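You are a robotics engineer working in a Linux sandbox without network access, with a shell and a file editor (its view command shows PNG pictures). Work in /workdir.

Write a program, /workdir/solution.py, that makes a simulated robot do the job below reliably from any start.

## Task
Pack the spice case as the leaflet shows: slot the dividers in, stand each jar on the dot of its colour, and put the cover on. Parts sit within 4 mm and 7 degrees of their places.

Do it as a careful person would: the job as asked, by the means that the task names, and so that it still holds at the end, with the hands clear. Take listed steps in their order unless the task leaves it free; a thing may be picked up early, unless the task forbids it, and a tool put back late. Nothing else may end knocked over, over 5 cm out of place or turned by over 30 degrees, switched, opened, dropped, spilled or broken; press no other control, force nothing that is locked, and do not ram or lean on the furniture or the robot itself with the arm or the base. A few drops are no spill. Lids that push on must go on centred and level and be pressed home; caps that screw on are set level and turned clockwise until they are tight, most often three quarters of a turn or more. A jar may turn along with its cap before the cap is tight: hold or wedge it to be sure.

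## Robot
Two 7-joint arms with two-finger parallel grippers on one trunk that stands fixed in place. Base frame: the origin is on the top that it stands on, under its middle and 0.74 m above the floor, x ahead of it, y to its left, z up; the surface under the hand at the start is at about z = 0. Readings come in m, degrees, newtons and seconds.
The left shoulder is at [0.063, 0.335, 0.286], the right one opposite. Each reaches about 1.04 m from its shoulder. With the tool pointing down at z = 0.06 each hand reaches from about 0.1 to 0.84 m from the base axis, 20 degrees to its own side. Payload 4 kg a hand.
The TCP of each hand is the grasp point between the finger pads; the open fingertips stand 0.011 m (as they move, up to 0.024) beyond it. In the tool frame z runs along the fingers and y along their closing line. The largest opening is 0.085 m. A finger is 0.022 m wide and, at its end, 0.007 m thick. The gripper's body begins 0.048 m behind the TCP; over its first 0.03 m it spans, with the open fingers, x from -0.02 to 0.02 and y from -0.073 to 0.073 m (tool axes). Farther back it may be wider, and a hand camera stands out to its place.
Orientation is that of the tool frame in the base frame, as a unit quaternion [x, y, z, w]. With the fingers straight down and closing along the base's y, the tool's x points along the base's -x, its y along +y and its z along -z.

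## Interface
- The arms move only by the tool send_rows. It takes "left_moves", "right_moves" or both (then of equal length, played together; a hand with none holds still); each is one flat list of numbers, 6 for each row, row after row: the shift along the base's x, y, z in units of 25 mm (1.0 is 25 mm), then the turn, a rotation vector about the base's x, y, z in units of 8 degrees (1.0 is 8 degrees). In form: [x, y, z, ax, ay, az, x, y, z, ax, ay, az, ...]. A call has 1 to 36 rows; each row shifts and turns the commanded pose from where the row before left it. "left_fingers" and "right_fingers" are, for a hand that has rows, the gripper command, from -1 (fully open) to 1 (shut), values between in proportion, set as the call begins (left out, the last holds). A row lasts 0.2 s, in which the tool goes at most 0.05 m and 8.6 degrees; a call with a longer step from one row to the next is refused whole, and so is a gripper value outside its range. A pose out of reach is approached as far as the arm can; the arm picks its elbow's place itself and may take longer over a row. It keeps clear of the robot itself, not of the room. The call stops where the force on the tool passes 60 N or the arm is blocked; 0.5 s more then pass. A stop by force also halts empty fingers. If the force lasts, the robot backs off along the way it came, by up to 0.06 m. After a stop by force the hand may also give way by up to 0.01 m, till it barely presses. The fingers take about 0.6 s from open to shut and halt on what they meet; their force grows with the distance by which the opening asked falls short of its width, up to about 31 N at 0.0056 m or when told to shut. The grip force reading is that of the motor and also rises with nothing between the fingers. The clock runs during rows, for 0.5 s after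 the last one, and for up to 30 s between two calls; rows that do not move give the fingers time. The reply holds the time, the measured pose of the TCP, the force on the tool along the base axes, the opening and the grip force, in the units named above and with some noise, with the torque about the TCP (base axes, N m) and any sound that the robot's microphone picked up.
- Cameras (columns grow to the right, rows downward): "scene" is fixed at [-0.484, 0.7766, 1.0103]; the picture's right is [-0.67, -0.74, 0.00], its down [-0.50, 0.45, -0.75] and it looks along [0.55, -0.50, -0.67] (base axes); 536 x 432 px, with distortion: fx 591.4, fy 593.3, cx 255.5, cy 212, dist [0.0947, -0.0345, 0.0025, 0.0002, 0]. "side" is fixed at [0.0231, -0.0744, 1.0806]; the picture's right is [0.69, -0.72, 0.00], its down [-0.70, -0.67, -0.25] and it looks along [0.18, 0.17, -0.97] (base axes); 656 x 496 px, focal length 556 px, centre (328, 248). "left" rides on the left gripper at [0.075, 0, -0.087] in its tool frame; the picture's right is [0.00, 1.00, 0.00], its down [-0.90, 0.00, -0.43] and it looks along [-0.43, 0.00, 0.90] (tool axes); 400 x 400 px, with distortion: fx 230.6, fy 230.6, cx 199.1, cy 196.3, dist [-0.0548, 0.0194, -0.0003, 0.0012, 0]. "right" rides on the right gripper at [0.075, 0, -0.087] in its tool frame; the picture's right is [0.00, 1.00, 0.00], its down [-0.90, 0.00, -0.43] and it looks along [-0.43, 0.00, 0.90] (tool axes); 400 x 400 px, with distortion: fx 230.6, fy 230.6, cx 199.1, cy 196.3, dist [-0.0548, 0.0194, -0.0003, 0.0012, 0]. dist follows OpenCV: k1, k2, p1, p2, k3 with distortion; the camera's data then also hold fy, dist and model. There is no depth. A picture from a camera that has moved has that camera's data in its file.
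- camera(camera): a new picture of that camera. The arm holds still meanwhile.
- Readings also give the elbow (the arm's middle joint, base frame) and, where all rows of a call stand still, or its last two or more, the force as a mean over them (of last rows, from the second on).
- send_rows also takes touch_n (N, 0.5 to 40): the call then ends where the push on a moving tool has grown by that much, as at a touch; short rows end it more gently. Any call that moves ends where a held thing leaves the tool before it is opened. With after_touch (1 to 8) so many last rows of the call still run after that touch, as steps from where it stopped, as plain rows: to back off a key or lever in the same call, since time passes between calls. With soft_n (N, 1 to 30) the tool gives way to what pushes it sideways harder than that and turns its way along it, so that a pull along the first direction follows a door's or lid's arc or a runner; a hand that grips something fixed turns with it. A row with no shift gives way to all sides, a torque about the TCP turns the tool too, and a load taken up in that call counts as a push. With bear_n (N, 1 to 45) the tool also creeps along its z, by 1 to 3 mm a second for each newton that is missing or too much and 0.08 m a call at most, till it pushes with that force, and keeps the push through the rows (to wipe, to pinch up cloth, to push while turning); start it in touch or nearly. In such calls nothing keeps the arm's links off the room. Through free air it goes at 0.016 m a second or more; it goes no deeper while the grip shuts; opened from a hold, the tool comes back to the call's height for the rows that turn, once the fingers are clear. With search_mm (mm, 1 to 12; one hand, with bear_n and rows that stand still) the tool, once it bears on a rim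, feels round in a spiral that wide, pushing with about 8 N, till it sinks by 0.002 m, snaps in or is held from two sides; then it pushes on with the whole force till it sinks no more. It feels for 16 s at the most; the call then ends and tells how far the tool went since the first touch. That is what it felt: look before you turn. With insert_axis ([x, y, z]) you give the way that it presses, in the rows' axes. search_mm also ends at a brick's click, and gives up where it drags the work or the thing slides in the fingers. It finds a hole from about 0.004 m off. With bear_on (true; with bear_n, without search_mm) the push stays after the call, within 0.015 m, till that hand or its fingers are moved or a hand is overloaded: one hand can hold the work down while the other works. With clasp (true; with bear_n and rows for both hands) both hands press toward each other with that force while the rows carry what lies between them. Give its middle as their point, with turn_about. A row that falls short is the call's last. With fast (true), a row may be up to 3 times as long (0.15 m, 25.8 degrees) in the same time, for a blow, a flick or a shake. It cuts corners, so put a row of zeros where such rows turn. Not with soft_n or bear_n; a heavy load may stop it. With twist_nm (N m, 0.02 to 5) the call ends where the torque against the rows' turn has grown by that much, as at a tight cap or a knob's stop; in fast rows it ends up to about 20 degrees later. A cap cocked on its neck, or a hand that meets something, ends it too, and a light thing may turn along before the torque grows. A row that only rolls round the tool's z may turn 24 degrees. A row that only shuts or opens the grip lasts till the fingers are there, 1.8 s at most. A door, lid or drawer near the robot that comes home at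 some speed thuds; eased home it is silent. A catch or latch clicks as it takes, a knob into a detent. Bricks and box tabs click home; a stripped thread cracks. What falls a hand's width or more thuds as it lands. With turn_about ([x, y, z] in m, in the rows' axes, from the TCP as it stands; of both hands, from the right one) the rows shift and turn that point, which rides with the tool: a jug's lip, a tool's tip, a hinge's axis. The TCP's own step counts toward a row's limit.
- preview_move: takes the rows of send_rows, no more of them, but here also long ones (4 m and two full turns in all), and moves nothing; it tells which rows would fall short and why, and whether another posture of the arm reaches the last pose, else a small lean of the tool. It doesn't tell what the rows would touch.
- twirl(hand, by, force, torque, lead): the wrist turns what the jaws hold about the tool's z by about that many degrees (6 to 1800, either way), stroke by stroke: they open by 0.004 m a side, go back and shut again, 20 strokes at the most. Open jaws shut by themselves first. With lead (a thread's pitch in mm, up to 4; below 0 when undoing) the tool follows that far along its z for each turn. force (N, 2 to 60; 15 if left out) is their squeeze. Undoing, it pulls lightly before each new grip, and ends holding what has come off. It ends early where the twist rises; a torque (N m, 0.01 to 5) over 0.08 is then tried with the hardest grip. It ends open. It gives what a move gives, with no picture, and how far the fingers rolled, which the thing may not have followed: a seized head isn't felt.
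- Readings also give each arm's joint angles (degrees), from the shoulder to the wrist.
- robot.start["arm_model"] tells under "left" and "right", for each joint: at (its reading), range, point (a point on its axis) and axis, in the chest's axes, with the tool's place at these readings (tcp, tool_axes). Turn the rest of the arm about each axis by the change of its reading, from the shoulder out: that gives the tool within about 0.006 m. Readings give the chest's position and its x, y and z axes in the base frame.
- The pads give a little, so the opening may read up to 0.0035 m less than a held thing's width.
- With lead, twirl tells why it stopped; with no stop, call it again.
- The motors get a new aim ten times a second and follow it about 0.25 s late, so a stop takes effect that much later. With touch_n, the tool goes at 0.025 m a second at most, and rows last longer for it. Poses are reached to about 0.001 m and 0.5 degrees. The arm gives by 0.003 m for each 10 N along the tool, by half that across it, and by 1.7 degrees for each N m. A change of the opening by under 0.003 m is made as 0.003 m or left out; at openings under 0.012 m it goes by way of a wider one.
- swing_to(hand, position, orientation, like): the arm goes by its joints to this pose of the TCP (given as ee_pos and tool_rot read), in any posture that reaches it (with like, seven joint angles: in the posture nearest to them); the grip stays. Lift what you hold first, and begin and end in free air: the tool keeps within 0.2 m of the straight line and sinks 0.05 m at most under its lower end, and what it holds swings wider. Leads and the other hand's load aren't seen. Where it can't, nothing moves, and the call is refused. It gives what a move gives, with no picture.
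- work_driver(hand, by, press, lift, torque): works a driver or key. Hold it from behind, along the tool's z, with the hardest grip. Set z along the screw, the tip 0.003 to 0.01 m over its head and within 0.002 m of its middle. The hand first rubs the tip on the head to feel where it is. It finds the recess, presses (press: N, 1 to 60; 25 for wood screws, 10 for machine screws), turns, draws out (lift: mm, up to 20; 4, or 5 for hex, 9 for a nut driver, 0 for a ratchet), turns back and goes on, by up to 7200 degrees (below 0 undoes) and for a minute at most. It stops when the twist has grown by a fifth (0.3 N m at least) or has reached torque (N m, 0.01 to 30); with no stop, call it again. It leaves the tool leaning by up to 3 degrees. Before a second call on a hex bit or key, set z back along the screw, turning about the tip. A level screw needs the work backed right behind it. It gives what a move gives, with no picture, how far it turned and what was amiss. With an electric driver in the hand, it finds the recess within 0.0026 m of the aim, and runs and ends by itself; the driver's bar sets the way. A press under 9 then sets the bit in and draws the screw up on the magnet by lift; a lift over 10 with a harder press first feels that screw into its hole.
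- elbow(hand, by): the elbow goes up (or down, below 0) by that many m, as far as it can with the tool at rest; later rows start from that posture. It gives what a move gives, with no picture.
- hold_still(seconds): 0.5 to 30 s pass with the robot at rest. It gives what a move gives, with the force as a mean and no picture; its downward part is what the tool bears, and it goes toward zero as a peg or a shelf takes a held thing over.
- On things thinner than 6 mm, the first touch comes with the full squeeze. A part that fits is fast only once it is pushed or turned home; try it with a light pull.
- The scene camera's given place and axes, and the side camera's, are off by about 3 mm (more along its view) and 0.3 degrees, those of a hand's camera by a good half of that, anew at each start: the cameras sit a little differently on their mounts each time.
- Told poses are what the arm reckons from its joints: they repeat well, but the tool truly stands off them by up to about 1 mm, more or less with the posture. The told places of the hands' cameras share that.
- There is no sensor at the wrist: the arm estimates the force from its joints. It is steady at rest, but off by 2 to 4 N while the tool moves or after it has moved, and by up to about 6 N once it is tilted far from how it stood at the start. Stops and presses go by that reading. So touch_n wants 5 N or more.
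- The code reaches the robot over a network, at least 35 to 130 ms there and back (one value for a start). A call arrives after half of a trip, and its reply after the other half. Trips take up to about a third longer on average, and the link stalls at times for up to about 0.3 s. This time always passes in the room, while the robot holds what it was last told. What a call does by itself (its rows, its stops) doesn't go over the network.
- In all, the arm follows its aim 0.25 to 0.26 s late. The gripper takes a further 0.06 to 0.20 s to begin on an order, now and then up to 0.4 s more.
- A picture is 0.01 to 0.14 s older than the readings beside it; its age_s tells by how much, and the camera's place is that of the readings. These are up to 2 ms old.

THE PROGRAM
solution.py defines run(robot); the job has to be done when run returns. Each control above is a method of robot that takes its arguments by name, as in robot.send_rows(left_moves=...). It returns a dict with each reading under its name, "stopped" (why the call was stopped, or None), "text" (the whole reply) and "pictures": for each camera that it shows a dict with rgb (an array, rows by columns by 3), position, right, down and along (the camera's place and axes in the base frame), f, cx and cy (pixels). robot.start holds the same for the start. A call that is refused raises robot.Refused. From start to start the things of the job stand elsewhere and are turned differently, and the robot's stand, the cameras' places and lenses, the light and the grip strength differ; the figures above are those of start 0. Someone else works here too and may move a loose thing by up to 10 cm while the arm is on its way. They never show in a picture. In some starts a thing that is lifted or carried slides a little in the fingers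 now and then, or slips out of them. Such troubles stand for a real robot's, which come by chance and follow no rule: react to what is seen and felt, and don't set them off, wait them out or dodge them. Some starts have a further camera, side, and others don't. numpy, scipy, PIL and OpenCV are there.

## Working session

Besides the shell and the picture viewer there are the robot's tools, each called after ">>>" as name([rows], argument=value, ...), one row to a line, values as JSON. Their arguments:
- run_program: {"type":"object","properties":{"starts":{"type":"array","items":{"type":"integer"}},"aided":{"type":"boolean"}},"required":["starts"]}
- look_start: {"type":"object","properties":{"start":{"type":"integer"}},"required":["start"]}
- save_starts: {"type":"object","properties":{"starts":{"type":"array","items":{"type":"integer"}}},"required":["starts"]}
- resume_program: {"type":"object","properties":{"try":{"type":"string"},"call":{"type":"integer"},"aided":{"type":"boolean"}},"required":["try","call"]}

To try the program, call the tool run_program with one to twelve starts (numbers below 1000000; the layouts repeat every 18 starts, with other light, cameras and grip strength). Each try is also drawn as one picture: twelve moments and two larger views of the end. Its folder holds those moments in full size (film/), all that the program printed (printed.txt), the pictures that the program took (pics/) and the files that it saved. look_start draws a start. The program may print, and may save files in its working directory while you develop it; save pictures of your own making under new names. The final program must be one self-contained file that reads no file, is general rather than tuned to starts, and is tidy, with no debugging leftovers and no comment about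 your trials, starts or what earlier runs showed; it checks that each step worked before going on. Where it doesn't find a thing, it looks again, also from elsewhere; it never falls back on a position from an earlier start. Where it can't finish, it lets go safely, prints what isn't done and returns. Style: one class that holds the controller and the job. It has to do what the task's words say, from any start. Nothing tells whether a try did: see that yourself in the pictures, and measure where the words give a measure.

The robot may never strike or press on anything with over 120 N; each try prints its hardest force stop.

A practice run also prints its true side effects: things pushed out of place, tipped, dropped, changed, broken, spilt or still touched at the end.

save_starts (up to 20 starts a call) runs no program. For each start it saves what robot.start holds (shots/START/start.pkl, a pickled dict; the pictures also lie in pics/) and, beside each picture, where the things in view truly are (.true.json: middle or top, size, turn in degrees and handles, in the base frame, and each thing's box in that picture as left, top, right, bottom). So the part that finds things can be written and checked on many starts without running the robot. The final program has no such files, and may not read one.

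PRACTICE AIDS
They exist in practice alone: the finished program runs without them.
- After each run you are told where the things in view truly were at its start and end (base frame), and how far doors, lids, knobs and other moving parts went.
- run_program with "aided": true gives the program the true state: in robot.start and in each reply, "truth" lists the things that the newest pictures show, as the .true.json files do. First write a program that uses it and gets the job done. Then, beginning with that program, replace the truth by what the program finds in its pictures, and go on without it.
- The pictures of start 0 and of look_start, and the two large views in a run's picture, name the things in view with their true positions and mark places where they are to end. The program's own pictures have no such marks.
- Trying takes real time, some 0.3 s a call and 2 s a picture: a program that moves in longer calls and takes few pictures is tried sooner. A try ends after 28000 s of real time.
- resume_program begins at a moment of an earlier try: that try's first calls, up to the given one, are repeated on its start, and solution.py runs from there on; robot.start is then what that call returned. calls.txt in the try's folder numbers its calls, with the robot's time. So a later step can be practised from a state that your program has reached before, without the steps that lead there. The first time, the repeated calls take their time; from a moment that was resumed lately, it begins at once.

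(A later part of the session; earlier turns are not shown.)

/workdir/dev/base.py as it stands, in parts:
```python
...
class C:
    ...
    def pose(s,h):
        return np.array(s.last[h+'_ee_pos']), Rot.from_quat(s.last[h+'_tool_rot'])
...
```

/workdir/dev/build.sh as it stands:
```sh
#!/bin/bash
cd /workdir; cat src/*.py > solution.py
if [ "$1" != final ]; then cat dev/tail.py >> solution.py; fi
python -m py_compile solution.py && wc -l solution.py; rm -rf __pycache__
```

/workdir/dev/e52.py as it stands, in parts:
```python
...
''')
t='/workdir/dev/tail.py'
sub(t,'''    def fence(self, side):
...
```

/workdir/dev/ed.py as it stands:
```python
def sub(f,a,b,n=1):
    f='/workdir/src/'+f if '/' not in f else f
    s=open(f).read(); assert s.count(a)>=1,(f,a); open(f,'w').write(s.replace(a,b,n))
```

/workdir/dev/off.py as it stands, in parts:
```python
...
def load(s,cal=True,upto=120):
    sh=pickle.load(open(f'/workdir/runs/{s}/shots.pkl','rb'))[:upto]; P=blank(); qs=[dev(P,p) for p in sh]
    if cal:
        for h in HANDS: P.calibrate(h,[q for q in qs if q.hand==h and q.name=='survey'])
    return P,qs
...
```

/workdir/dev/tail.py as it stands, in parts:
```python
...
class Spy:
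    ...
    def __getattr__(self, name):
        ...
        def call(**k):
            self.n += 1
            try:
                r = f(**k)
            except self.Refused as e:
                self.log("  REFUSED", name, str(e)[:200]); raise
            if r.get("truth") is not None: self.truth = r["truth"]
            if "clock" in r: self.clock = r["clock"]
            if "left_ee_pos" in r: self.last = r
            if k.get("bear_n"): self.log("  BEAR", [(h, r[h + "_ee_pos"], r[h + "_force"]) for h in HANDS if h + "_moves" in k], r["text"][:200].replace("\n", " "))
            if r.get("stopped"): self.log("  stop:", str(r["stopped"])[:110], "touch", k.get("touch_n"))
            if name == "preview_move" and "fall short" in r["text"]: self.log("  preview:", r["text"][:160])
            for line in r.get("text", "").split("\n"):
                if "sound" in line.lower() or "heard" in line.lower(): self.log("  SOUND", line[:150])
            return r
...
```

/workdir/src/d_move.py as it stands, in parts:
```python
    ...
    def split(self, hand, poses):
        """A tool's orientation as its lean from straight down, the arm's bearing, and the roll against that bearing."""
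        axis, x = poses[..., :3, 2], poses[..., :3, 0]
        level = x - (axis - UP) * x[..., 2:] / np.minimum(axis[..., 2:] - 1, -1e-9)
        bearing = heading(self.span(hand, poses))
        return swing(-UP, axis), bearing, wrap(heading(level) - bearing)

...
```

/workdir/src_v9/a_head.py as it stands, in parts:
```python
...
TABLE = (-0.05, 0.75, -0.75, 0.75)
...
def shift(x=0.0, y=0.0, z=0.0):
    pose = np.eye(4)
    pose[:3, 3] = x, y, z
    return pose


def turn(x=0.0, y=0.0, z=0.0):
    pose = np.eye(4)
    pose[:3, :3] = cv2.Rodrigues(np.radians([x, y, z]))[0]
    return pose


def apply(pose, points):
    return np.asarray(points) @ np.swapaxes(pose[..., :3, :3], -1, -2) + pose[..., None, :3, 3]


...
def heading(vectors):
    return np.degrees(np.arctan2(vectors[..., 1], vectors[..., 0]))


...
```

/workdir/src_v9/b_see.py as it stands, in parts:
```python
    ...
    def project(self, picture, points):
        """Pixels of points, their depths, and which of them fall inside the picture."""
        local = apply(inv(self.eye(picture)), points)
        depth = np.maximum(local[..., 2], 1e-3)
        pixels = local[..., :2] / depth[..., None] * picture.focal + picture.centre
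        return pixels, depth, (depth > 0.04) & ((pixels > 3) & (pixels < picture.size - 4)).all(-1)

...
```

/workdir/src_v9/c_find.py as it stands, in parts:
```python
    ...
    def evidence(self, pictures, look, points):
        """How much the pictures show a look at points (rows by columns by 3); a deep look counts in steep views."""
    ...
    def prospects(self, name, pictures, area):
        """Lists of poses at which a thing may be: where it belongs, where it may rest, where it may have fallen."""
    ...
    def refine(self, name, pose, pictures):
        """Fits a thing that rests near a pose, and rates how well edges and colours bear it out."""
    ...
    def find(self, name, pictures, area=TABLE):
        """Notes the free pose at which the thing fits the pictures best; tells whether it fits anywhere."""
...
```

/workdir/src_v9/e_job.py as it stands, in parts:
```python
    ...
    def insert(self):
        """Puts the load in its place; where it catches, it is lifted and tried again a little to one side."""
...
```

```bash
cd /workdir && cat > dev/v2.py <<'EOF'
import cv2,sys,glob,numpy as np
run,*ids=sys.argv[1:]; t=[]
for i in ids:
    f=glob.glob(f'/workdir/runs/{run}/pics/{int(i):03d}_*.png')[0]; im=cv2.imread(f)
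    cv2.putText(im,f.split('/')[-1][:-4],(3,14),0,0.5,(255,255,255),1); t.append(im)
t+=[np.zeros_like(t[0])]*(-len(t)%4)
cv2.imwrite('/workdir/view/v.png',np.vstack([np.hstack(t[i:i+4]) for i in range(0,len(t),4)]))
EOF
python dev/v2.py 035_start5406 64 67 249 260 262 282 283 288 289 292 295 296
```

```text
(no output)
```

View /workdir/view/v.png

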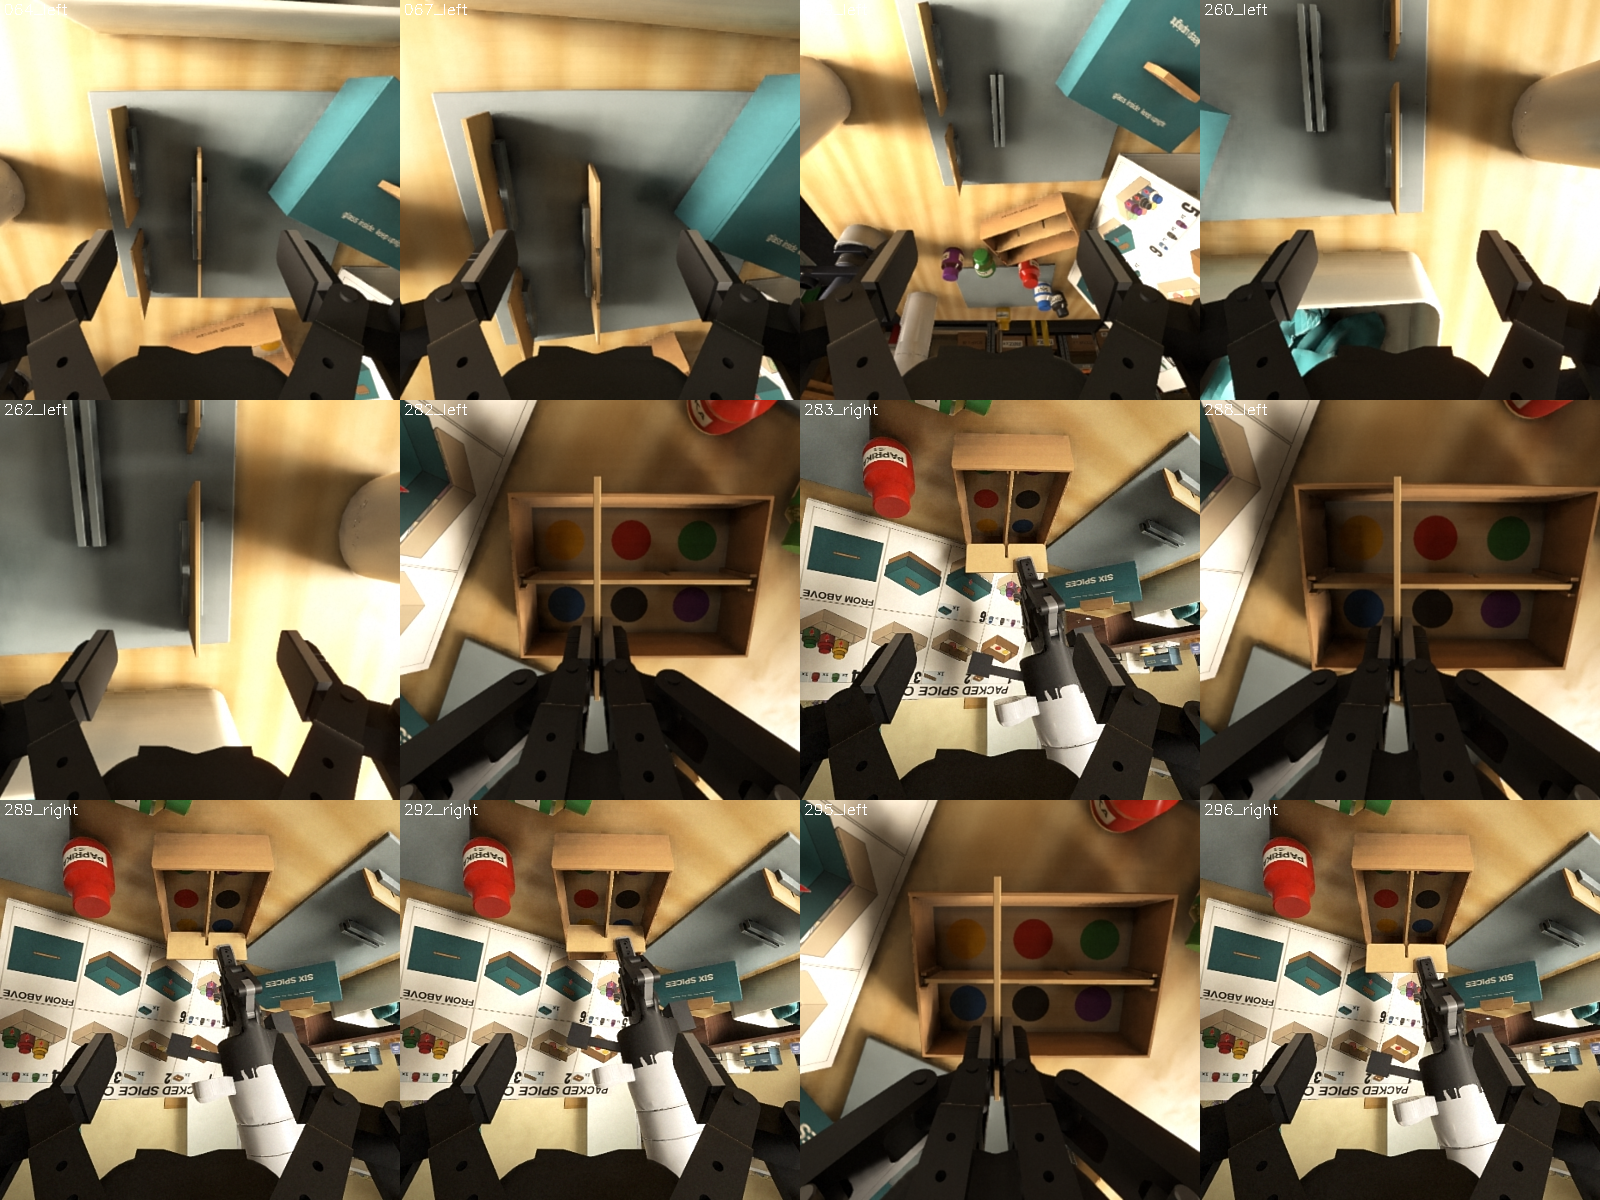

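```bash
cd /workdir && sed -i 's/^INJECT = .*/INJECT = ()/; s/^UPTO = .*/UPTO = 2\nMAXCALL = 420/' dev/tail.py && python - <<'EOF'
import sys; sys.path.insert(0,'dev')
from ed import sub
sub('/workdir/dev/tail.py','''            self.n += 1
''','''            self.n += 1
            if self.n > MAXCALL: raise ValueError("enough")
''')
EOF
dev/build.sh
```

```text
1983 solution.py
```

>>> run_program(starts=[5406], aided=true)

```text
start 5406: the program ran to its end; ended at 722 s after 420 calls; force stops 0; side effects: none; picture: runs/036_start5406/film.png
truly, at the start (base frame, m): spice case middle [0.378, 0.054, 0.025], turned -153.0 degrees; long divider middle [0.312, 0.305, 0.031], turned -88.0 degrees; cross divider middle [0.24, 0.37, 0.031], turned -88.0 degrees; cross divider middle [0.245, 0.234, 0.031], turned -88.0 degrees; turmeric jar middle [0.324, -0.408, 0.04], turned -75.0 degrees; paprika jar middle [0.386, -0.09, 0.039], turned -153.0 degrees; mint jar middle [0.274, -0.066, 0.025], turned 10.0 degrees; salt jar middle [0.437, -0.22, 0.044], turned -80.0 degrees; pepper jar middle [0.497, -0.292, 0.039], turned -47.0 degrees; sumac jar middle [0.199, -0.059, 0.035], turned -17.0 degrees; spice case cover middle [0.496, 0.359, 0.046], turned 154.0 degrees; divider board middle [0.347, 0.306, 0.013], turned -88.0 degrees; spice case leaflet middle [0.605, 0.02, 0.133], turned -90.0 degrees; jar board middle [0.33, -0.254, 0.005], turned -86.0 degrees
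truly, at the end (base frame, m): spice case middle [0.378, 0.054, 0.025], turned -153.0 degrees; long divider middle [0.379, 0.055, 0.026], turned 27.0 degrees; cross divider middle [0.26, 0.37, 0.018], turned -87.0 degrees; cross divider middle [0.239, 0.233, 0.031], turned -87.0 degrees; turmeric jar middle [0.324, -0.408, 0.04], turned -75.0 degrees; paprika jar middle [0.386, -0.09, 0.039], turned -153.0 degrees; mint jar middle [0.274, -0.066, 0.025], turned 10.0 degrees; salt jar middle [0.437, -0.22, 0.044], turned -80.0 degrees; pepper jar middle [0.497, -0.292, 0.039], turned -47.0 degrees; sumac jar middle [0.199, -0.059, 0.035], turned -17.0 degrees; spice case cover middle [0.49, 0.362, 0.046], turned 154.0 degrees; divider board middle [0.339, 0.306, 0.013], turned -87.0 degrees; jar board middle [0.33, -0.254, 0.005], turned -86.0 degrees; teal t-shirt middle [0.364, 0.604, 0.04], its own corners (two of the hem, then the upper outer ends) [[0.424, 0.63, 0.005], [0.373, 0.583, 0.005], [0.257, 0.616, 0.005], [0.339, 0.644, 0.005]], the middle of its top edge [0.348, 0.623, 0.083], 17% lying open; clothes basket middle [0.345, 0.592, 0.045], turned -90.0 degrees

    return all(self.note(self.robot.send_rows(**{hand + "_moves": np.ravel(rows[i:i + 36]).tolist()}, **options))
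               for i in range(0, len(rows), 36))
  File "solution.py", line 932, in <genexpr>
    return all(self.note(self.robot.send_rows(**{hand + "_moves": np.ravel(rows[i:i + 36]).tolist()}, **options))
                         ~~~~~~~~~~~~~~~~~~~~^^^^^^^^^^^^^^^^^^^^^^^^^^^^^^^^^^^^^^^^^^^^^^^^^^^^^^^^^^^^^^^^^^^
  File "solution.py", line 1834, in call
    if self.n > MAXCALL: raise ValueError("enough")
                         ^^^^^^^^^^^^^^^^^^^^^^^^^^
ValueError: enough
```

```bash
cd /workdir && L=runs/036_start5406/log.txt; wc -l $L; grep -vE "swing|  refine (leaflet|tray|basket|mint|paprika|turmeric|sumac|pepper|salt|cover|rack|case)|  find (leaflet|tray|basket|mint|paprika|turmeric|sumac|pepper|salt|cover)" $L | awk '$1<62 && /mount|find/ || $1>=62 && !/refine/ || /refine/ && (prev ~ /PLAN/ || $1==63 || $1==66)  {print} {prev=$0}' | cut -c1-165 | head -70
```

```text
517 runs/036_start5406/log.txt
 48   84 mount left [-1.39  0.98  0.72] [ 0.18 -0.42 -0.  ] 5
 48   84 mount right [1.7  2.34 0.01] [ 0.26 -0.52 -0.  ] 5
 48   84   find case (0.378 0.053 0.025 t0 y27) err [ 0.4 -0.8  0.2] tilt 0 yaw +0.4
 48   84   find rack False
 48   84   find long divider (0.309 0.304 0.031 t9 y-88) err [-3.  -0.6  0.3] tilt 0 yaw +0.1
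 48   84   find first cross divider (0.313 0.276 0.036 t171 y92) err [67.6 42.1  5.5] tilt 0 yaw +0.4
 48   84   find second cross divider (0.318 0.277 0.047 t10 y92) err [73.3 43.2 16.4] tilt 0 yaw -0.2
 51  116     refine long divider [10] q 0.96 c 0.69 n 76 (0.312 0.306 0.032 t1 y-88) err [0.1 0.5 1.2] tilt 0 yaw +0.1
 62  134   take False width 0.0851 [-79.4, 43.7, -107.3, 137.7, 53.1, 62.4, -151.6]
 62  134 REVIEW long divider [0.31 0.3  0.04]
103  197   find rack False
103  197   find second cross divider False
103  197   find long divider (0.312 0.304 0.032 t179 y-88) err [ 0.  -0.7  0.5] tilt 0 yaw +0.2
103  197   truth long divider [0.312, 0.305, 0.031] 0 -88.0
103  197 NO PLAN long divider 2
104  197 PLAN long divider left cost 1.31 lean 15/15 roll -114/-114 w 0.003 goal False 16.9s
106  230     refine long divider [25] q 0.93 c 0.53 n 53 (0.313 0.305 0.032 t180 y-88) err [ 0.5 -0.3  0.7] tilt 0 yaw +0.2
116  242   take True width 0.0029 [-44.1, 30.7, -21.0, 135.6, -9.6, 22.9, 121.6]
117  244 HANDOVER long divider
122  253     fit long divider [27] q 0.88 n 159 d [ 0.3 -0.1 -1.2 -0.   0.1 -0.3] (0.400 -0.011 0.130 t100 y88) err [ 0.7  2.2 -0.7] tilt 81 yaw +0.0
135  268   take True width 0.0032 [6.9, 42.1, 5.0, 128.0, -89.1, 66.0, -10.8]
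139  276   handover True
144  286   watch True slope 55 off -12 [-19.2, 10.5, -9.9, 135.2, -60.4, 48.6, -48.1]
146  286     fit long divider [31, 32] q 0.72 n 214 d [ 9.6 -0.3 -3.4  0.4  0.1  0.3] (0.383 0.057 0.088 t1 y27) err [0.  0.  0.1] tilt 180 yaw -0.5
146  286     fit case [31, 32] q 0.67 n 577 d [ 1.1  2.  -0.  -0.  -0.   0.2] (0.378 0.055 0.025 t0 y28) err [ 0.4  0.4 -0. ] tilt 0 yaw -0.4
149  287     fit long divider [33, 34] q 0.76 n 213 d [ 0.2 -0.2 -0.5  0.1 -0.2  0.2] (0.378 0.055 0.081 t1 y28) err [-1.1  1.4  0.7] tilt 179 yaw -0.2
149  287     fit case [33, 34] q 0.66 n 593 d [-0.3 -0.  -0.3  0.   0.   0.1] (0.378 0.055 0.025 t0 y28) err [ 0.2  0.2 -0.3] tilt 0 yaw -0.3
155  293     fit long divider [35, 36] q 0.78 n 202 d [ 0.2 -0.   0.3  0.  -0.1  0.1] (0.379 0.055 0.060 t0 y28) err [-0.3  0.2  0.4] tilt 179 yaw -0.2
155  293     fit case [35, 36] q 0.69 n 603 d [ 0.2 -0.9 -0.5 -0.   0.   0.3] (0.379 0.055 0.025 t0 y28) err [-0.2  0.5 -0.5] tilt 0 yaw +0.0
155  293   misfit long divider side 0.7 high 34.9 turn 0.2
158  296     fit long divider [37, 38] q 0.76 n 123 d [-0.5  0.2  0.7  0.1  0.4  0. ] (0.379 0.054 0.025 t1 y28) err [ 0.1  0.4 -0.7] tilt 179 yaw -0.1
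158  296     fit case [37, 38] q 0.66 n 651 d [ 0.1 -0.8 -0.5 -0.   0.   0. ] (0.379 0.054 0.025 t0 y28) err [ 0.2 -0.2 -0.5] tilt 0 yaw +0.0
158  296   misfit long divider side 0.5 high -0.1 turn 0.6
158  296   lower 0 7 OK
163  301     fit long divider [39, 40] q 0.74 n 188 d [-3.2 -1.   0.6 -1.2  0.5  0.1] (0.377 0.052 0.026 t1 y28) err [-2.2 -1.9 -0.1] tilt 180 yaw +0.0
163  301     fit case [39, 40] q 0.64 n 838 d [ 0.  -0.1 -0.1  0.  -0.  -0. ] (0.379 0.054 0.025 t0 y28) err [ 0.3 -0.2 -0.1] tilt 0 yaw +0.0
163  301   misfit long divider side 1.2 high -0.0 turn 0.8
167  322 PLAN second cross divider left cost 3.28 lean 1/0 roll -82/-26 w 0.003 goal [0.4  0.06 0.  ] 12.4s
170  327     refine second cross divider [41] q 0.75 c 0.00 n 59 (0.312 0.277 0.047 t5 y92) err [67.4 42.8 16.1] tilt 0 yaw +0.4
183  344   take False width 0.0851 [-18.7, 2.8, -21.9, 136.8, 0.3, 36.0, 83.6]
183  344 REVIEW second cross divider [0.31 0.28 0.05]
225  410   find rack False
225  410   find first cross divider (0.236 0.369 0.031 t8 y92) err [-2.7 -0.1  0.4] tilt 0 yaw +0.2
225  410   find second cross divider False
225  410   find second cross divider False
225  410   truth cross divider [0.239, 0.369, 0.031] 0 -88.0
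225  410   truth cross divider [0.245, 0.234, 0.031] 0 -88.0
226  410 PLAN first cross divider left cost 1.51 lean 14/12 roll -116/-22 w 0.003 goal [0.35 0.04 0.  ] 15.3s
228  443     refine first cross divider [56] q 0.84 c 0.45 n 94 (0.236 0.370 0.031 t8 y92) err [-3.1  0.6 -0.4] tilt 0 yaw +0.3
238  456   take True width 0.004 [-11.3, 27.2, 26.4, 142.0, -34.7, 31.3, 155.5]
249  476   watch True slope 55 off 2 [53.1, 4.8, -42.5, 139.4, 74.0, 43.5, 55.3]
251  476     fit first cross divider [58, 59] q 0.87 n 154 d [-0.6  0.2  0.8 -0.4  0.2  0.1] (0.355 0.041 0.079 t0 y118) err [-0.3  0.   0.1] tilt 0 yaw -0.1
251  476     fit case [58, 59] q 0.70 n 877 d [ 0.2  0.5  0.  -0.  -0.   0. ] (0.379 0.054 0.025 t0 y28) err [0.4 0.  0. ] tilt 0 yaw -0.0
257  481     fit first cross divider [60, 61] q 0.87 n 145 d [-0.  -0.  -0.2 -0.1  0.2 -0. ] (0.355 0.041 0.061 t0 y118) err [-0.9  0.5  0.2] tilt 1 yaw +0.3
257  481     fit case [60, 61] q 0.68 n 883 d [-0.2  0.3 -0.3  0.  -0.  -0. ] (0.379 0.054 0.025 t0 y28) err [ 0.1  0.2 -0.3] tilt 0 yaw -0.0
257  481   misfit first cross divider side 1.4 high 35.6 turn 0.4
258  484   stop: stopped in row 8 (left hand): the force on the tool changed by as much as was asked; the commanded pose now li touch 7
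260  484     fit first cross divider [62, 63] q 0.85 n 128 d [-0.1 -0.   0.1 -0.   0.2 -0. ] (0.355 0.041 0.048 t0 y118) err [-0.9 -0.2 -0.1] tilt 1 yaw +0.3
260  484     fit case [62, 63] q 0.67 n 875 d [ 0.1 -0.5 -0.2  0.  -0.   0. ] (0.379 0.054 0.025 t0 y28) err [ 0.4 -0.2 -0.2] tilt 0 yaw +0.0
260  484   misfit first cross divider side 1.0 high 22.1 turn 0.6
260  484   lower 0 7 FAILED
264  487     fit first cross divider [64, 65] q 0.87 n 152 d [ 0.1  0.  -0.2  0.  -0.4  0. ] (0.354 0.040 0.080 t0 y118) err [-0.6  0.2  0.7] tilt 1 yaw -0.1
264  487     fit case [64, 65] q 0.66 n 877 d [-0.1  0.4  0.5  0.  -0.  -0.1] (0.379 0.054 0.026 t0 y28) err [0.1 0.1 0.5] tilt 0 yaw -0.1
270  492     fit first cross divider [66, 67] q 0.87 n 141 d [ 0.  -0.  -0.2 -0.   0.1 -0. ] (0.353 0.041 0.061 t0 y118) err [-0.7  0.7  0.1] tilt 1 yaw +0.2
270  492     fit case [66, 67] q 0.65 n 870 d [-0.1  0.3  0.  -0.  -0.   0. ] (0.379 0.054 0.025 t0 y28) err [-0.1  0.3  0. ] tilt 0 yaw -0.1
270  492   misfit first cross divider side 0.5 high 35.1 turn 0.6
271  495   stop: stopped in row 7 (left hand): the force on the tool changed by as much as was asked; the commanded pose now li touch 9
273  495     fit first cross divider [68, 69] q 0.86 n 127 d [-0.1 -0.   0.  -0.   0.1 -0. ] (0.354 0.040 0.048 t0 y118) err [-1.   0.3  0.1] tilt 0 yaw -0.2
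273  495     fit case [68, 69] q 0.64 n 862 d [ 0.1 -0.6 -0.1 -0.  -0.   0. ] (0.379 0.054 0.025 t0 y28) err [ 0.2 -0.1 -0.1] tilt 0 yaw -0.1
273  495   misfit first cross divider side 0.2 high 22.2 turn 0.4
```

```bash
cd /workdir && cat src/c_find.py
```

```text
    # ------------------------------------------------------------------ finding things

    def evidence(self, pictures, look, points):
        """How much the pictures show a look at points (rows by columns by 3); a deep look counts in steep views."""
        total = count = 0.0
        for picture in pictures:
            pixels, _, inside = self.project(picture, points)
            pixels = pixels.astype(np.float32)
            inside = inside * cv2.remap(picture.clear, pixels, None, cv2.INTER_NEAREST)
            if look.startswith("deep "):
                inside = inside * 2 * unit(self.eye(picture)[:3, 3] - points)[..., 2] ** 12
            match = self.match(picture, look.removeprefix("deep "))
            total = total + inside * cv2.remap(match, pixels, None, cv2.INTER_LINEAR) / 255
            count = count + inside
        return (total / (count + 0.1)).astype(np.float32)

    def colouring(self, name, pose, pictures):
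        """How well the pictures' colours fit the thing at a pose, from 0 to 1."""
        groups = [np.mean([self.evidence(pictures, look, apply(pose, [[point]])) for look, point in group])
                  for group in self.shapes[name].marks]
        return np.prod(groups) ** (1 / len(groups))

    def scan(self, name, stances, pictures, area, extra_marks=()):
        """Poses in an area (x from, x to, y from, y to) at which all groups of the thing's marks fit, best first."""
        step, marks = 0.004, [*self.shapes[name].marks, *extra_marks]
        pad = int(max(norm(point) for group in marks for _, point in group) / step) + 12
        xs, ys = (np.arange(low - pad * step, high + pad * step, step) for low, high in (area[:2], area[2:]))
        floor = np.dstack([*np.meshgrid(xs, ys, indexing="ij"), np.zeros((len(xs), len(ys)))])
        layers, peaks = {}, []

        def layer(look, point):
            i, j, k = np.round(point / step).astype(int)
            if (look, k) not in layers:
                layers[look, k] = self.evidence(pictures, look, floor + (0, 0, k * step))
            return layers[look, k][pad + i:len(xs) - pad + i, pad + j:len(ys) - pad + j]

        for stance in stances:
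            score = np.prod([sum(layer(look, apply(stance, [point])[0]) for look, point in group) / len(group)
                             for group in marks], 0)
            tops = np.argwhere((score == cv2.dilate(score, np.ones((9, 9)))) & (score > 0.25 ** len(marks)))
            for i, j in tops[np.argsort(-score[tuple(tops.T)])[:10]]:
                peaks.append((score[i, j], shift(xs[pad + i], ys[pad + j]) @ stance))
        return [pose for _, pose in sorted(peaks, key=lambda peak: -peak[0])]

    def support(self, pictures, segments):
        """In how many of the pictures a straight edge runs along each segment (any shape by 2 by 3)."""
        total = 0.0
        for picture in pictures:
            pixels = self.project(picture, segments)[0] @ (1, 1j)
            line = pixels[..., 1] - pixels[..., 0]
            points = pixels[..., :1] + line[..., None] * np.linspace(0.06, 0.94, 10) + (0.5 + 0.5j)
            columns, rows = points.real.astype(int), points.imag.astype(int)
            inside = (columns >= 0) & (columns < picture.size[0]) & (rows >= 0) & (rows < picture.size[1])
            grain = (self.grain(picture)[rows * inside, columns * inside] * inside).mean(-1)
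            total = total + np.maximum(-(grain * line.conj() ** 2).real, 0) / (np.abs(line) ** 2 + 40)
        return total

    def strange_edges(self, pictures, area):
        """Long straight edges over an area that belong to no known thing, plainest first."""
        heights = np.array(list(itertools.product(np.arange(0, 0.09, 0.003), repeat=2)))
        solids, found = self.solids(self.others()), []
        for picture in pictures:
            eye = self.eye(picture)
            grey = (70 * np.log(picture.tone.mean(-1).clip(0) / 10 + 1)).clip(0, 255).astype(np.uint8)
            lines = cv2.createLineSegmentDetector().detect(grey)[0]
            for ends in [] if lines is None else lines.reshape(-1, 2, 2):
                rays = np.column_stack([(ends - picture.centre) / picture.focal, (1, 1)]) @ eye[:3, :3].T
                if rays[:, 2].max() > -0.2 or not picture.clear[tuple(ends.mean(0)[::-1].astype(int))]:
                    continue
                segments = eye[:3, 3] + rays * ((heights - eye[2, 3]) / rays[:, 2])[..., None]
                level, centres = norm(segments[:, 1, :2] - segments[:, 0, :2], axis=1), segments.mean(1)[:, :2]
                segments = segments[(level > 0.035) & (level < 0.175) & (np.ptp(heights, axis=1) < level)
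                                    & ((centres > area[::2]) & (centres < area[1::2])).all(1)]
                if len(segments):
                    scores = self.support([p for p in pictures if p is not picture], segments)
                    best = segments[scores.argmax()]
                    if np.mean(self.gap(np.linspace(*best, 6), solids) < 0.002) < 0.6:
                        found.append((scores.max(), best))
        return [segment for _, segment in sorted(found, key=lambda each: -each[0])]

    @staticmethod
    def sides(name):
        """The four sides of a divider."""
        half = HALF_LENGTH[name]
        return np.array(loop([(half, 0, 0), (half, 0, 0.044), (-half, 0, 0.044), (-half, 0, 0)]))

    def fallen(self, name, pictures, area):
        """Poses of a divider that has one of the strange edges as its own, best first."""
        half, found = HALF_LENGTH[name], []
        body = np.array([(x, 0, z) for x in np.linspace(-half, half, 7) for z in (0.002, 0.022, 0.042)])
        for start, end in self.strange_edges(pictures, area)[:80]:
            play = half - norm(end - start) / 2 + 0.004
            if play > 0:
                along = unit(end - start)
                edge = shift(*(start + end) / 2) @ turn(z=heading(along)) @ turn(y=angle(along, UP) - 90)
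                poses = np.array([edge @ shift(x) @ turn(x=roll)
                                  for x in np.arange(-play, play, 0.004) for roll in range(0, 360, 8)])
                poses = poses[apply(poses, body)[..., 2].min(1) > -0.004]
                scores = self.support(pictures, apply(poses[:, None], self.sides(name))).sum(1)
                scores *= 1 - np.mean(self.gap(apply(poses, body), self.solids(self.others(name))) < 0.001, axis=1)
                found += [(scores[i], poses[i]) for i in np.argsort(-scores)[:1]]
        return [pose for _, pose in sorted(found, key=lambda each: -each[0])]

    def lying(self, name, pictures, area):
        """Poses of a divider that lies flat; on the table's wood little more shows than its dark notches."""
        notches = self.shapes[name].edges[12:].reshape(-1, 4, 2, 3).mean(1)
        slits = np.linspace(notches[:, 0], notches[:, 1], 4).reshape(-1, 3)
        beyond = 2 * notches.mean(1) * (1, 1, 0) - notches.mean(1) + (0, 0, 0.044)
        marks = [[("slit", point) for point in slits],
                 [("no slit", point) for point in np.vstack([slits + (0.01, 0, 0), slits - (0.01, 0, 0), beyond])]]
        stances = [shift(z=height) @ turn(z=z) @ turn(x=90) @ shift(z=-0.022)
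                   for height in (0.003, 0.011) for z in range(0, 360, 5)]
        return self.scan(name, stances, pictures, area, marks)

    @staticmethod
    def alike(name, a, b, distance, degrees):
        """Whether two poses of a thing are nearly the same, its symmetries aside."""
        turned = angle(a[:3, 2], b[:3, 2])
        if name not in JARS:
            twist = angle(a[:3, 0], b[:3, 0])
            turned = max(turned, twist if name in ("case", "rack") else min(twist, 180 - twist))
        return turned < degrees and norm(middle(a) - middle(b)) < distance

    def slots(self, name):
        return [self.things["rack"] @ shift(*slot) for slot in SLOTS.get(name, ())] if "rack" in self.things else []

    def in_slot(self, name, pose):
        return any(self.alike(name, pose, slot, 0.015, 10) for slot in self.slots(name))

    def homes(self, name):
        """Where a thing belongs: in the board's slots and in the case."""
        return self.slots(name) + ([self.places(name)[0]] if self.cells and name in sum(STEPS, ()) else [])

    def prospects(self, name, pictures, area):
        """Lists of poses at which a thing may be: where it belongs, where it may rest, where it may have fallen."""
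        yield self.homes(name)
        if name in JARS:
            def stances(heights, tilts):
                return [shift(z=height) @ turn(z=z) @ turn(y=tilt) @ shift(z=-0.035)
                        for height in heights for tilt in tilts for z in range(0, 360 if tilt % 180 else 1, 30)]

            yield self.scan(name, stances([0.04], [0]) + stances([0.029], [90]), pictures, area)
            yield self.scan(name, stances(np.arange(0.036, 0.11, 0.016), range(0, 181, 30)), pictures, area)
        elif name in DIVIDERS:
            yield self.fallen(name, pictures, area)
            yield self.lying(name, pictures, area)
        elif name == "cover":
            yield self.scan(name, [shift(z=0.008) @ turn(z=z) for z in range(0, 180, 4)], pictures, area)
            propped = ((0.04, 0, 0), (0.07, 0, 0), (0.028, 25, 0), (0.028, 0, 18), (0.04, 40, 0), (0.045, 0, 30))
            yield self.scan(name, [shift(z=height) @ turn(z=z) @ turn(x, y)
                                   for z in range(0, 360, 8) for height, x, y in propped], pictures, area)
        elif name == "basket":
            poses = np.array([shift(x, y) for x in np.arange(0.25, 0.45, 0.004) for y in np.arange(0.4, 0.8, 0.004)])
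            scores = self.support(pictures, apply(poses[:, None], self.shapes[name].edges)).sum(1)
            yield poses[np.argsort(-scores)[:200]]
        else:
            turns = range(-30, 31, 5) if name == "leaflet" else range(0, 360, 6)
            yield self.scan(name, [turn(z=z) for z in turns], pictures, area)

    def loose_guess(self, name, pose, scale=1.0):
        """A guess for a thing that rests somewhere near a pose; a narrow one lays a nearly flat divider flat."""
        if name in JARS:
            spread, axes = (0.005, 0.005, 0.005, 9, 9, 0), pose @ shift(z=0.035)
        elif self.in_slot(name, pose):
            spread, axes = (0.005, 0.004, 0.0005, 1, 0.2, 2), pose @ shift(z=0.022)
        elif name in DIVIDERS and scale < 1 and apply(pose, self.sides(name))[..., 2].max() < 0.0065:
            axes = shift(*apply(pose, [(0, 0, 0.022)])[0, :2], 0.0015)
            axes = axes @ turn(z=heading(pose[:3, 0])) @ turn(x=90 * np.sign(pose[2, 1]))
            spread, pose = (0.004, 0.0002, 0.004, 0.2, 2.5, 0.1), axes @ shift(z=-0.022)
        elif name in DIVIDERS:
            spread, axes = (0.004, 0.004, 0.004, 5, 2.5, 2.5), pose @ shift(z=0.022)
        elif name == "cover":
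            spread, axes = (0.006, 0.006, 0.004, 3, 3, 3), pose @ shift(z=0.04)
        else:
            pose = axes = shift(z=-pose[2, 3]) @ pose
            spread = (0.005, 0.005, 0.001, 0, 0, 3)
        return self.guess(name, pose, np.multiply(spread, scale), axes)

    def others(self, *names):
        """The poses of all things but the named ones, a held one included."""
        poses = dict(self.things)
        if self.load:
            poses[self.load.name] = self.tool[self.load.hand] @ self.load.grip
        return {name: pose for name, pose in poses.items() if name not in names}

    def possible(self, name, pose, margin):
        """Whether a thing can be at a pose: not mostly within a margin of others, under the table or in mid-air."""
        body = apply(pose, [point for _, point in self.shapes[name].marks[0]])
        outline = self.load_balls(name, pose)[:, :3]
        solids = self.solids(self.others(name, "leaflet", *DIVIDERS * (name == "rack")))
        resting = np.minimum(outline[:, 2], self.gap(outline, solids)).min() < 0.018
        return resting and outline[:, 2].min() > -0.007 and np.mean(self.gap(body, solids) < margin) < 0.45

    def refine(self, name, pose, pictures):
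        """Fits a thing that rests near a pose, and rates how well edges and colours bear it out."""
        def fitted(pose, scale):
            return self.fit([self.loose_guess(name, pose, scale)], pictures, self.others(name))[0]

        guess = fitted(pose, 1)
        if name in JARS and guess.quality < 0.56:
            guess = fitted(guess.pose, 1)
        if guess.quality > 0.4:
            guess = fitted(guess.pose, 0.6)
        guess.colour = self.colouring(name, guess.pose, pictures)
        least_quality = 0.48
        least_colour = 0.3 if name == "case" else 0.1 if self.in_slot(name, pose) else 1 - guess.quality
        if self.astray(name, guess.pose):
            notched = max(self.notched(name, each, pictures) for each in (guess.pose, guess.pose @ UPSIDE_DOWN))
            guess.quality += 0.3 * max(notched - 0.25, 0)
            least_quality, least_colour = 0.48 if notched > 0.35 else 0.6, 0.6 if guess.quality < 0.7 else 0.4
        guess.likely = (guess.quality > least_quality and guess.colour > least_colour
                        and self.possible(name, guess.pose, 0))
        return guess

    def astray(self, name, pose):
        """Whether a thing is a divider that stands neither in a slot nor in its place."""
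        return name in DIVIDERS and not any(self.alike(name, pose, home, 0.015, 8) for home in self.homes(name))

    def notched(self, name, pose, pictures):
        """How plainly the best of the pictures show a divider's notches, from 0 to 1."""
        edges = apply(pose, self.shapes[name].edges[12:])
        return np.sort([self.support([picture], edges).mean() for picture in pictures])[-3:].mean()

    def find(self, name, pictures, area=TABLE):
        """Notes the free pose at which the thing fits the pictures best; tells whether it fits anywhere."""
        guesses = []
        for poses in self.prospects(name, pictures, area):
            tried = []
            for pose in poses:
                if len(tried) >= (3 if any(guess.quality > 0.58 and guess.colour > 0.62 for guess in guesses) else 16):
                    break
                new = not any(self.alike(name, pose, other, 0.02, 25) for other in tried)
                if new and self.possible(name, pose, 0.001):
                    tried.append(pose)
                    guesses.append(self.refine(name, pose, pictures))
            best = max((guess for guess in guesses if guess.likely), key=lambda guess: 2 * guess.quality + guess.colour,
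                       default=None)
            if best and best.quality > 0.56:
                break
        if best:
            self.things[name], self.sources[name] = best.pose, pictures
            if self.astray(name, best.pose):
                self.things[name] = max(best.pose, best.pose @ UPSIDE_DOWN,
                                        key=lambda pose: self.notched(name, pose, pictures))
        return best is not None
```

```bash
cd /workdir && grep -n '"rack"' -B1 -A9 src/b_see.py | sed -n 1,34p; grep -n "def match" -A24 src/b_see.py; grep -n "def develop" -A22 src/b_see.py; grep "refine rack" runs/036_start5406/log.txt | cut -c1-130 | head -8
```

```text
28-            marks = [marked("cream", [(x, -0.106, z) for x in (-0.12, -0.06, 0) for z in (0.05, 0.08)])]
29:        elif name in ("rack", "tray"):
30-            solids, edges = [(shift(z=0.004), (0.135, 0.14, 0.004))], loop(rectangle(0.135, 0.14, 0.009))
31-            marks = [marked("grey", [(x, y, 0.008)
32-                                     for x in (-0.12, -0.06, 0, 0.06, 0.12) for y in (-0.125, -0.06, -0.01, 0.125)]),
33-                     marked("no grey", rectangle(0.15, 0.1, 0) + rectangle(0.15, 0.03, 0) + rectangle(0.07, 0.155, 0))]
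34:            if name == "rack":
35-                marks.insert(0, [])
36-                for slot, half in zip(SLOTS[LONG] + SLOTS[CROSS[0]], (0.05, 0.033, 0.033)):
37-                    solids.append((shift(*slot) @ shift(z=0.008), (half, 0.008, 0.008)))
38-                    edges += list(apply(shift(*slot), box_edges(half, 0.008, 0, 0.016)[4:]))
39-                    marks[0] += marked("birch", [np.add(slot, (x * half, 0, 0.034)) for x in (-1.3, -0.5, 0.5, 1.3)])
40-        elif name == "pads":
41-            for s in (-1, 1):
42-                edges += [((0.0102, s * 0.0432, 0.0085), (0.0102, s * 0.049, 0.0085)),
43-                          ((0.0072, s * 0.04235, 0.0105), (-0.005, s * 0.04235, 0.0105)),
168:    def match(self, picture, look):
169-        """How well each pixel fits a look, from 0 to 255: a colour, any dot's colour, a dark slit, or their absence."""
170-        if look.startswith("no "):
171-            return 255 - self.match(picture, look[3:])
172-        if look == "dot":
173-            return np.max([self.match(picture, jar) for jar in JARS], 0)
174-        if look == "slit" and look not in picture.matches:
175-            depth = cv2.morphologyEx(np.log(picture.tone.mean(-1).clip(0) + 10), cv2.MORPH_BLACKHAT, np.ones((7, 7)))
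176-            picture.matches[look] = cv2.dilate((depth * 600 - 40).clip(0, 255).astype(np.uint8), np.ones((3, 3)))
177-        if look not in picture.matches:
178-            colour, tolerance = COLOURS[look]
179-            apart = (((picture.colour - self.table[picture.hand] - colour) / tolerance) ** 2).sum(-1)
180-            picture.matches[look] = (255.5 / (1 + apart ** 3)).astype(np.uint8)
181-        return picture.matches[look]
182-
183-    @staticmethod
184-    def grain(picture):
185-        """For each pixel a complex number: the square of the direction across its edge, scaled by how plain that is."""
186-        if "grain" not in picture.matches:
187-            slope = cv2.Sobel(picture.tone, -1, 1, 0, scale=1 / 8) + 1j * cv2.Sobel(picture.tone, -1, 0, 1, scale=1 / 8)
188-            power = (np.abs(slope) ** 2).sum(-1) + (0.05 * (picture.tone.mean(-1) + 25)) ** 2
189-            picture.matches["grain"] = gaussian_filter((slope ** 2).sum(-1) / power, 0.7) * picture.clear
190-        return picture.matches["grain"]
191-
192-    @staticmethod
133:    def develop(self, hand, shot):
134-        """An undistorted picture in log colours, with the tool's pose and both grippers' solids."""
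135-        lens = np.array([[shot["f"], 0, shot["cx"] - 0.5], [0, shot["f"], shot["cy"] - 0.5], [0, 0, 1]])
136-        taken = lens.copy()
137-        taken[1, 1] = shot.get("fy", shot["f"])
138-        maps = cv2.initUndistortRectifyMap(taken, np.array(shot.get("dist", np.zeros(5))), None, lens,
139-                                           shot["rgb"].shape[1::-1], cv2.CV_32FC1)
140-        rgb = cv2.remap(shot["rgb"].astype(np.float32), *maps, cv2.INTER_CUBIC, borderMode=cv2.BORDER_REPLICATE).clip(0)
141-        axes = Rotation.from_matrix(np.array([shot["right"], shot["down"], shot["along"]]).T).as_matrix()
142-        self.tool[hand][:3, :3] = axes @ CAMERA_MOUNT[:3, :3].T
143-        level = np.log(cv2.GaussianBlur(rgb, (0, 0), 1.0) + 4)
144-        bright = level.max(-1) - np.percentile(level[:len(level) // 2].max(-1), 80)
145-        tone = cv2.GaussianBlur(rgb, (0, 0), 0.6)
146-        picture = SimpleNamespace(
147-            hand=hand, tool=self.tool[hand].copy(), focal=shot["f"], centre=lens[:2, 2],
148-            size=np.array(rgb.shape[1::-1]), tone=2.5 * tone - 1.5 * tone.mean(-1, keepdims=True), matches={},
149-            colour=np.dstack([level[..., 0] - level[..., 1], level[..., 2] - level[..., 1], bright]).astype(np.float16),
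150-            grippers=sum((self.hand_solids(self.tool[h], self.width[h]) for h in HANDS), []))
151-        pixels = np.dstack(np.meshgrid(*(np.arange(1.5, n, 4) for n in picture.size)))
152-        rays = np.dstack([(pixels - picture.centre) / picture.focal, np.ones(pixels.shape[:2])])
153-        eye = self.eye(picture)
154-        clear = ~self.hidden(eye[:3, 3], apply(eye, rays.reshape(-1, 3)), picture.grippers, 0.002)
155-        picture.clear = cv2.resize(clear.reshape(rays.shape[:2]).astype(np.uint8), rgb.shape[1::-1])
 48   84     refine rack [0, 1, 2] q 0.30 c 0.65 n 1017 (0.329 -0.307 0.012 t0 y4) err [ -17.7 -613.2   -1.3] tilt 0 yaw -87.9
 48   84     refine rack [0, 1, 2] q 0.32 c 0.63 n 1079 (0.328 -0.284 0.012 t0 y4) err [ -19.5 -590.3   -1.4] tilt 0 yaw -88.0
 48   84     refine rack [0, 1, 2] q 0.32 c 0.62 n 919 (0.333 -0.355 0.012 t0 y4) err [ -14.3 -660.9   -1.2] tilt 0 yaw -87.8
 48   84     refine rack [0, 1, 2] q 0.23 c 0.59 n 949 (0.337 -0.339 0.012 t0 y-10) err [  -9.6 -644.6   -0.7] tilt 0 yaw +77.8
 48   84     refine rack [0, 1, 2] q 0.35 c 0.60 n 1148 (0.291 -0.257 0.012 t0 y-86) err [ -56.  -562.5   -1.3] tilt 0 yaw +1.9
 48   84     refine rack [0, 1, 2] q 0.23 c 0.60 n 951 (0.354 -0.340 0.013 t0 y16) err [   7.  -646.3   -0.4] tilt 0 yaw -75.9
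 48   84     refine rack [0, 1, 2] q 0.22 c 0.58 n 1024 (0.253 -0.303 0.012 t0 y-25) err [ -94.2 -608.7   -0.5] tilt 0 yaw +62.5
 48   84     refine rack [0, 1, 2] q 0.24 c 0.61 n 935 (0.340 -0.346 0.014 t0 y13) err [  -7.5 -651.8    0.7] tilt 0 yaw -79.3
```

```bash
cd /workdir/dev && grep -n "def calibrate" -A22 ../src/b_see.py; cat > t55.py <<'EOF'
from off import *
P,qs=load('036_start5406',upto=10)
print(P.table)
for n in ('leaflet','case','cover'): P.find(n,qs)
T=shift(0.347,0.306,0)@turn(z=-88)
def groups(name,T): return [np.mean([P.evidence(qs,look,apply(T,[[pt]])) for look,pt in g]).round(2) for g in P.shapes[name].marks]
print('groups',groups('rack',T),'tray',groups('rack',shift(0.33,-0.254,0)@turn(z=-86)))
print([float(P.evidence(qs,look,apply(T,[[pt]]))[0,0].round(2)) for look,pt in P.shapes['rack'].marks[1]])
g=P.refine('rack',T,qs); print(g.quality,g.colour,g.likely,g.pose[:3,3])
c=list(P.prospects('rack',qs,TABLE))[1]
print(len(c),[(i,round(heading(p[:3,0]))) for i,p in enumerate(c) if norm(p[:2,3]-T[:2,3])<0.03][:8])
for name,pts in (('grey',[pt for _,pt in P.shapes['rack'].marks[1]]),('birch',[pt for _,pt in P.shapes['rack'].marks[0]])):
  for q in qs[:5]:
    px,_,ins=P.project(q,apply(T,pts)); px=px[ins>0].round().astype(int)
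    if len(px): v=q.colour[px[:,1],px[:,0]].astype(float)-P.table[q.hand]; print(name,len(px),np.percentile(v,[20,50,80],axis=0).T.round(2).tolist())
EOF
OMP_NUM_THREADS=1 timeout 300 python t55.py
```

```text
337:    def calibrate(self, hand, pictures):
338-        """Takes the table's colour as the camera's reference, and finds its true mount from the open finger pads."""
339-        colours = np.vstack([p.colour[:p.size[1] // 2:3, ::3].reshape(-1, 3) for p in pictures]).astype(float)
340-        wood = (np.abs(colours - (0.22, -0.42, 0)) < (0.2, 0.32, 0.45)).all(1)
341-        self.table[hand] = np.median(colours[wood], axis=0) * (1, 1, 0)
342-        steady = [SimpleNamespace(**{**vars(p), "tool": np.eye(4)}) for p in pictures]
343-        pads = self.guess("pads", np.eye(4), (0.002, 0.002, 0.002, 0.2, 0.2, 0.2), shift(*CAMERA_MOUNT[:3, 3]))
344-        self.fit([pads], steady, {})
345-        self.mount[hand] = inv(pads.pose) @ self.mount[hand]
346-
{'left': array([ 0.18, -0.42, -0.  ]), 'right': array([ 0.26, -0.52, -0.  ])}
groups [np.float32(0.45), np.float32(0.41), np.float32(0.93)] tray [np.float32(0.06), np.float32(0.81), np.float32(0.96)]
[0.30000001192092896, 0.8799999952316284, 0.7599999904632568, 0.0, 0.36000001430511475, 0.09000000357627869, 0.3499999940395355, 0.23000000417232513, 0.33000001311302185, 0.09000000357627869, 0.25999999046325684, 0.3700000047683716, 0.14000000059604645, 0.20999999344348907, 0.33000001311302185, 0.949999988079071, 0.27000001072883606, 0.41999998688697815, 0.949999988079071, 0.9700000286102295]
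0.6144257627382554 0.5412179 True [ 0.35  0.31 -0.  ]
600 [(48, -90), (149, -84)]
grey 12 [[-0.2, -0.18, -0.17], [0.26, 0.31, 0.34], [-1.48, -0.81, -0.46]]
grey 19 [[-0.18, -0.15, 0.04], [0.02, 0.26, 0.31], [-1.0, -0.75, -0.47]]
grey 15 [[-0.17, -0.14, 0.15], [-0.19, 0.25, 0.29], [-1.2, -0.83, -0.35]]
grey 20 [[-0.2, -0.16, -0.08], [0.16, 0.26, 0.32], [-1.31, -0.63, -0.2]]
grey 4 [[-0.17, -0.17, -0.16], [0.29, 0.31, 0.32], [-0.78, -0.54, -0.39]]
birch 6 [[0.01, 0.03, 0.08], [-0.03, 0.0, 0.02], [-0.53, -0.5, -0.35]]
birch 12 [[0.12, 0.18, 0.21], [-0.3, -0.28, -0.21], [-0.81, -0.72, -0.69]]
birch 12 [[0.1, 0.19, 0.22], [-0.3, -0.24, -0.17], [-0.84, -0.82, -0.73]]
birch 12 [[0.1, 0.12, 0.16], [-0.21, -0.15, -0.11], [-0.77, -0.69, -0.55]]
birch 1 [[0.08, 0.08, 0.08], [-0.05, -0.05, -0.05], [-0.34, -0.34, -0.34]]
```

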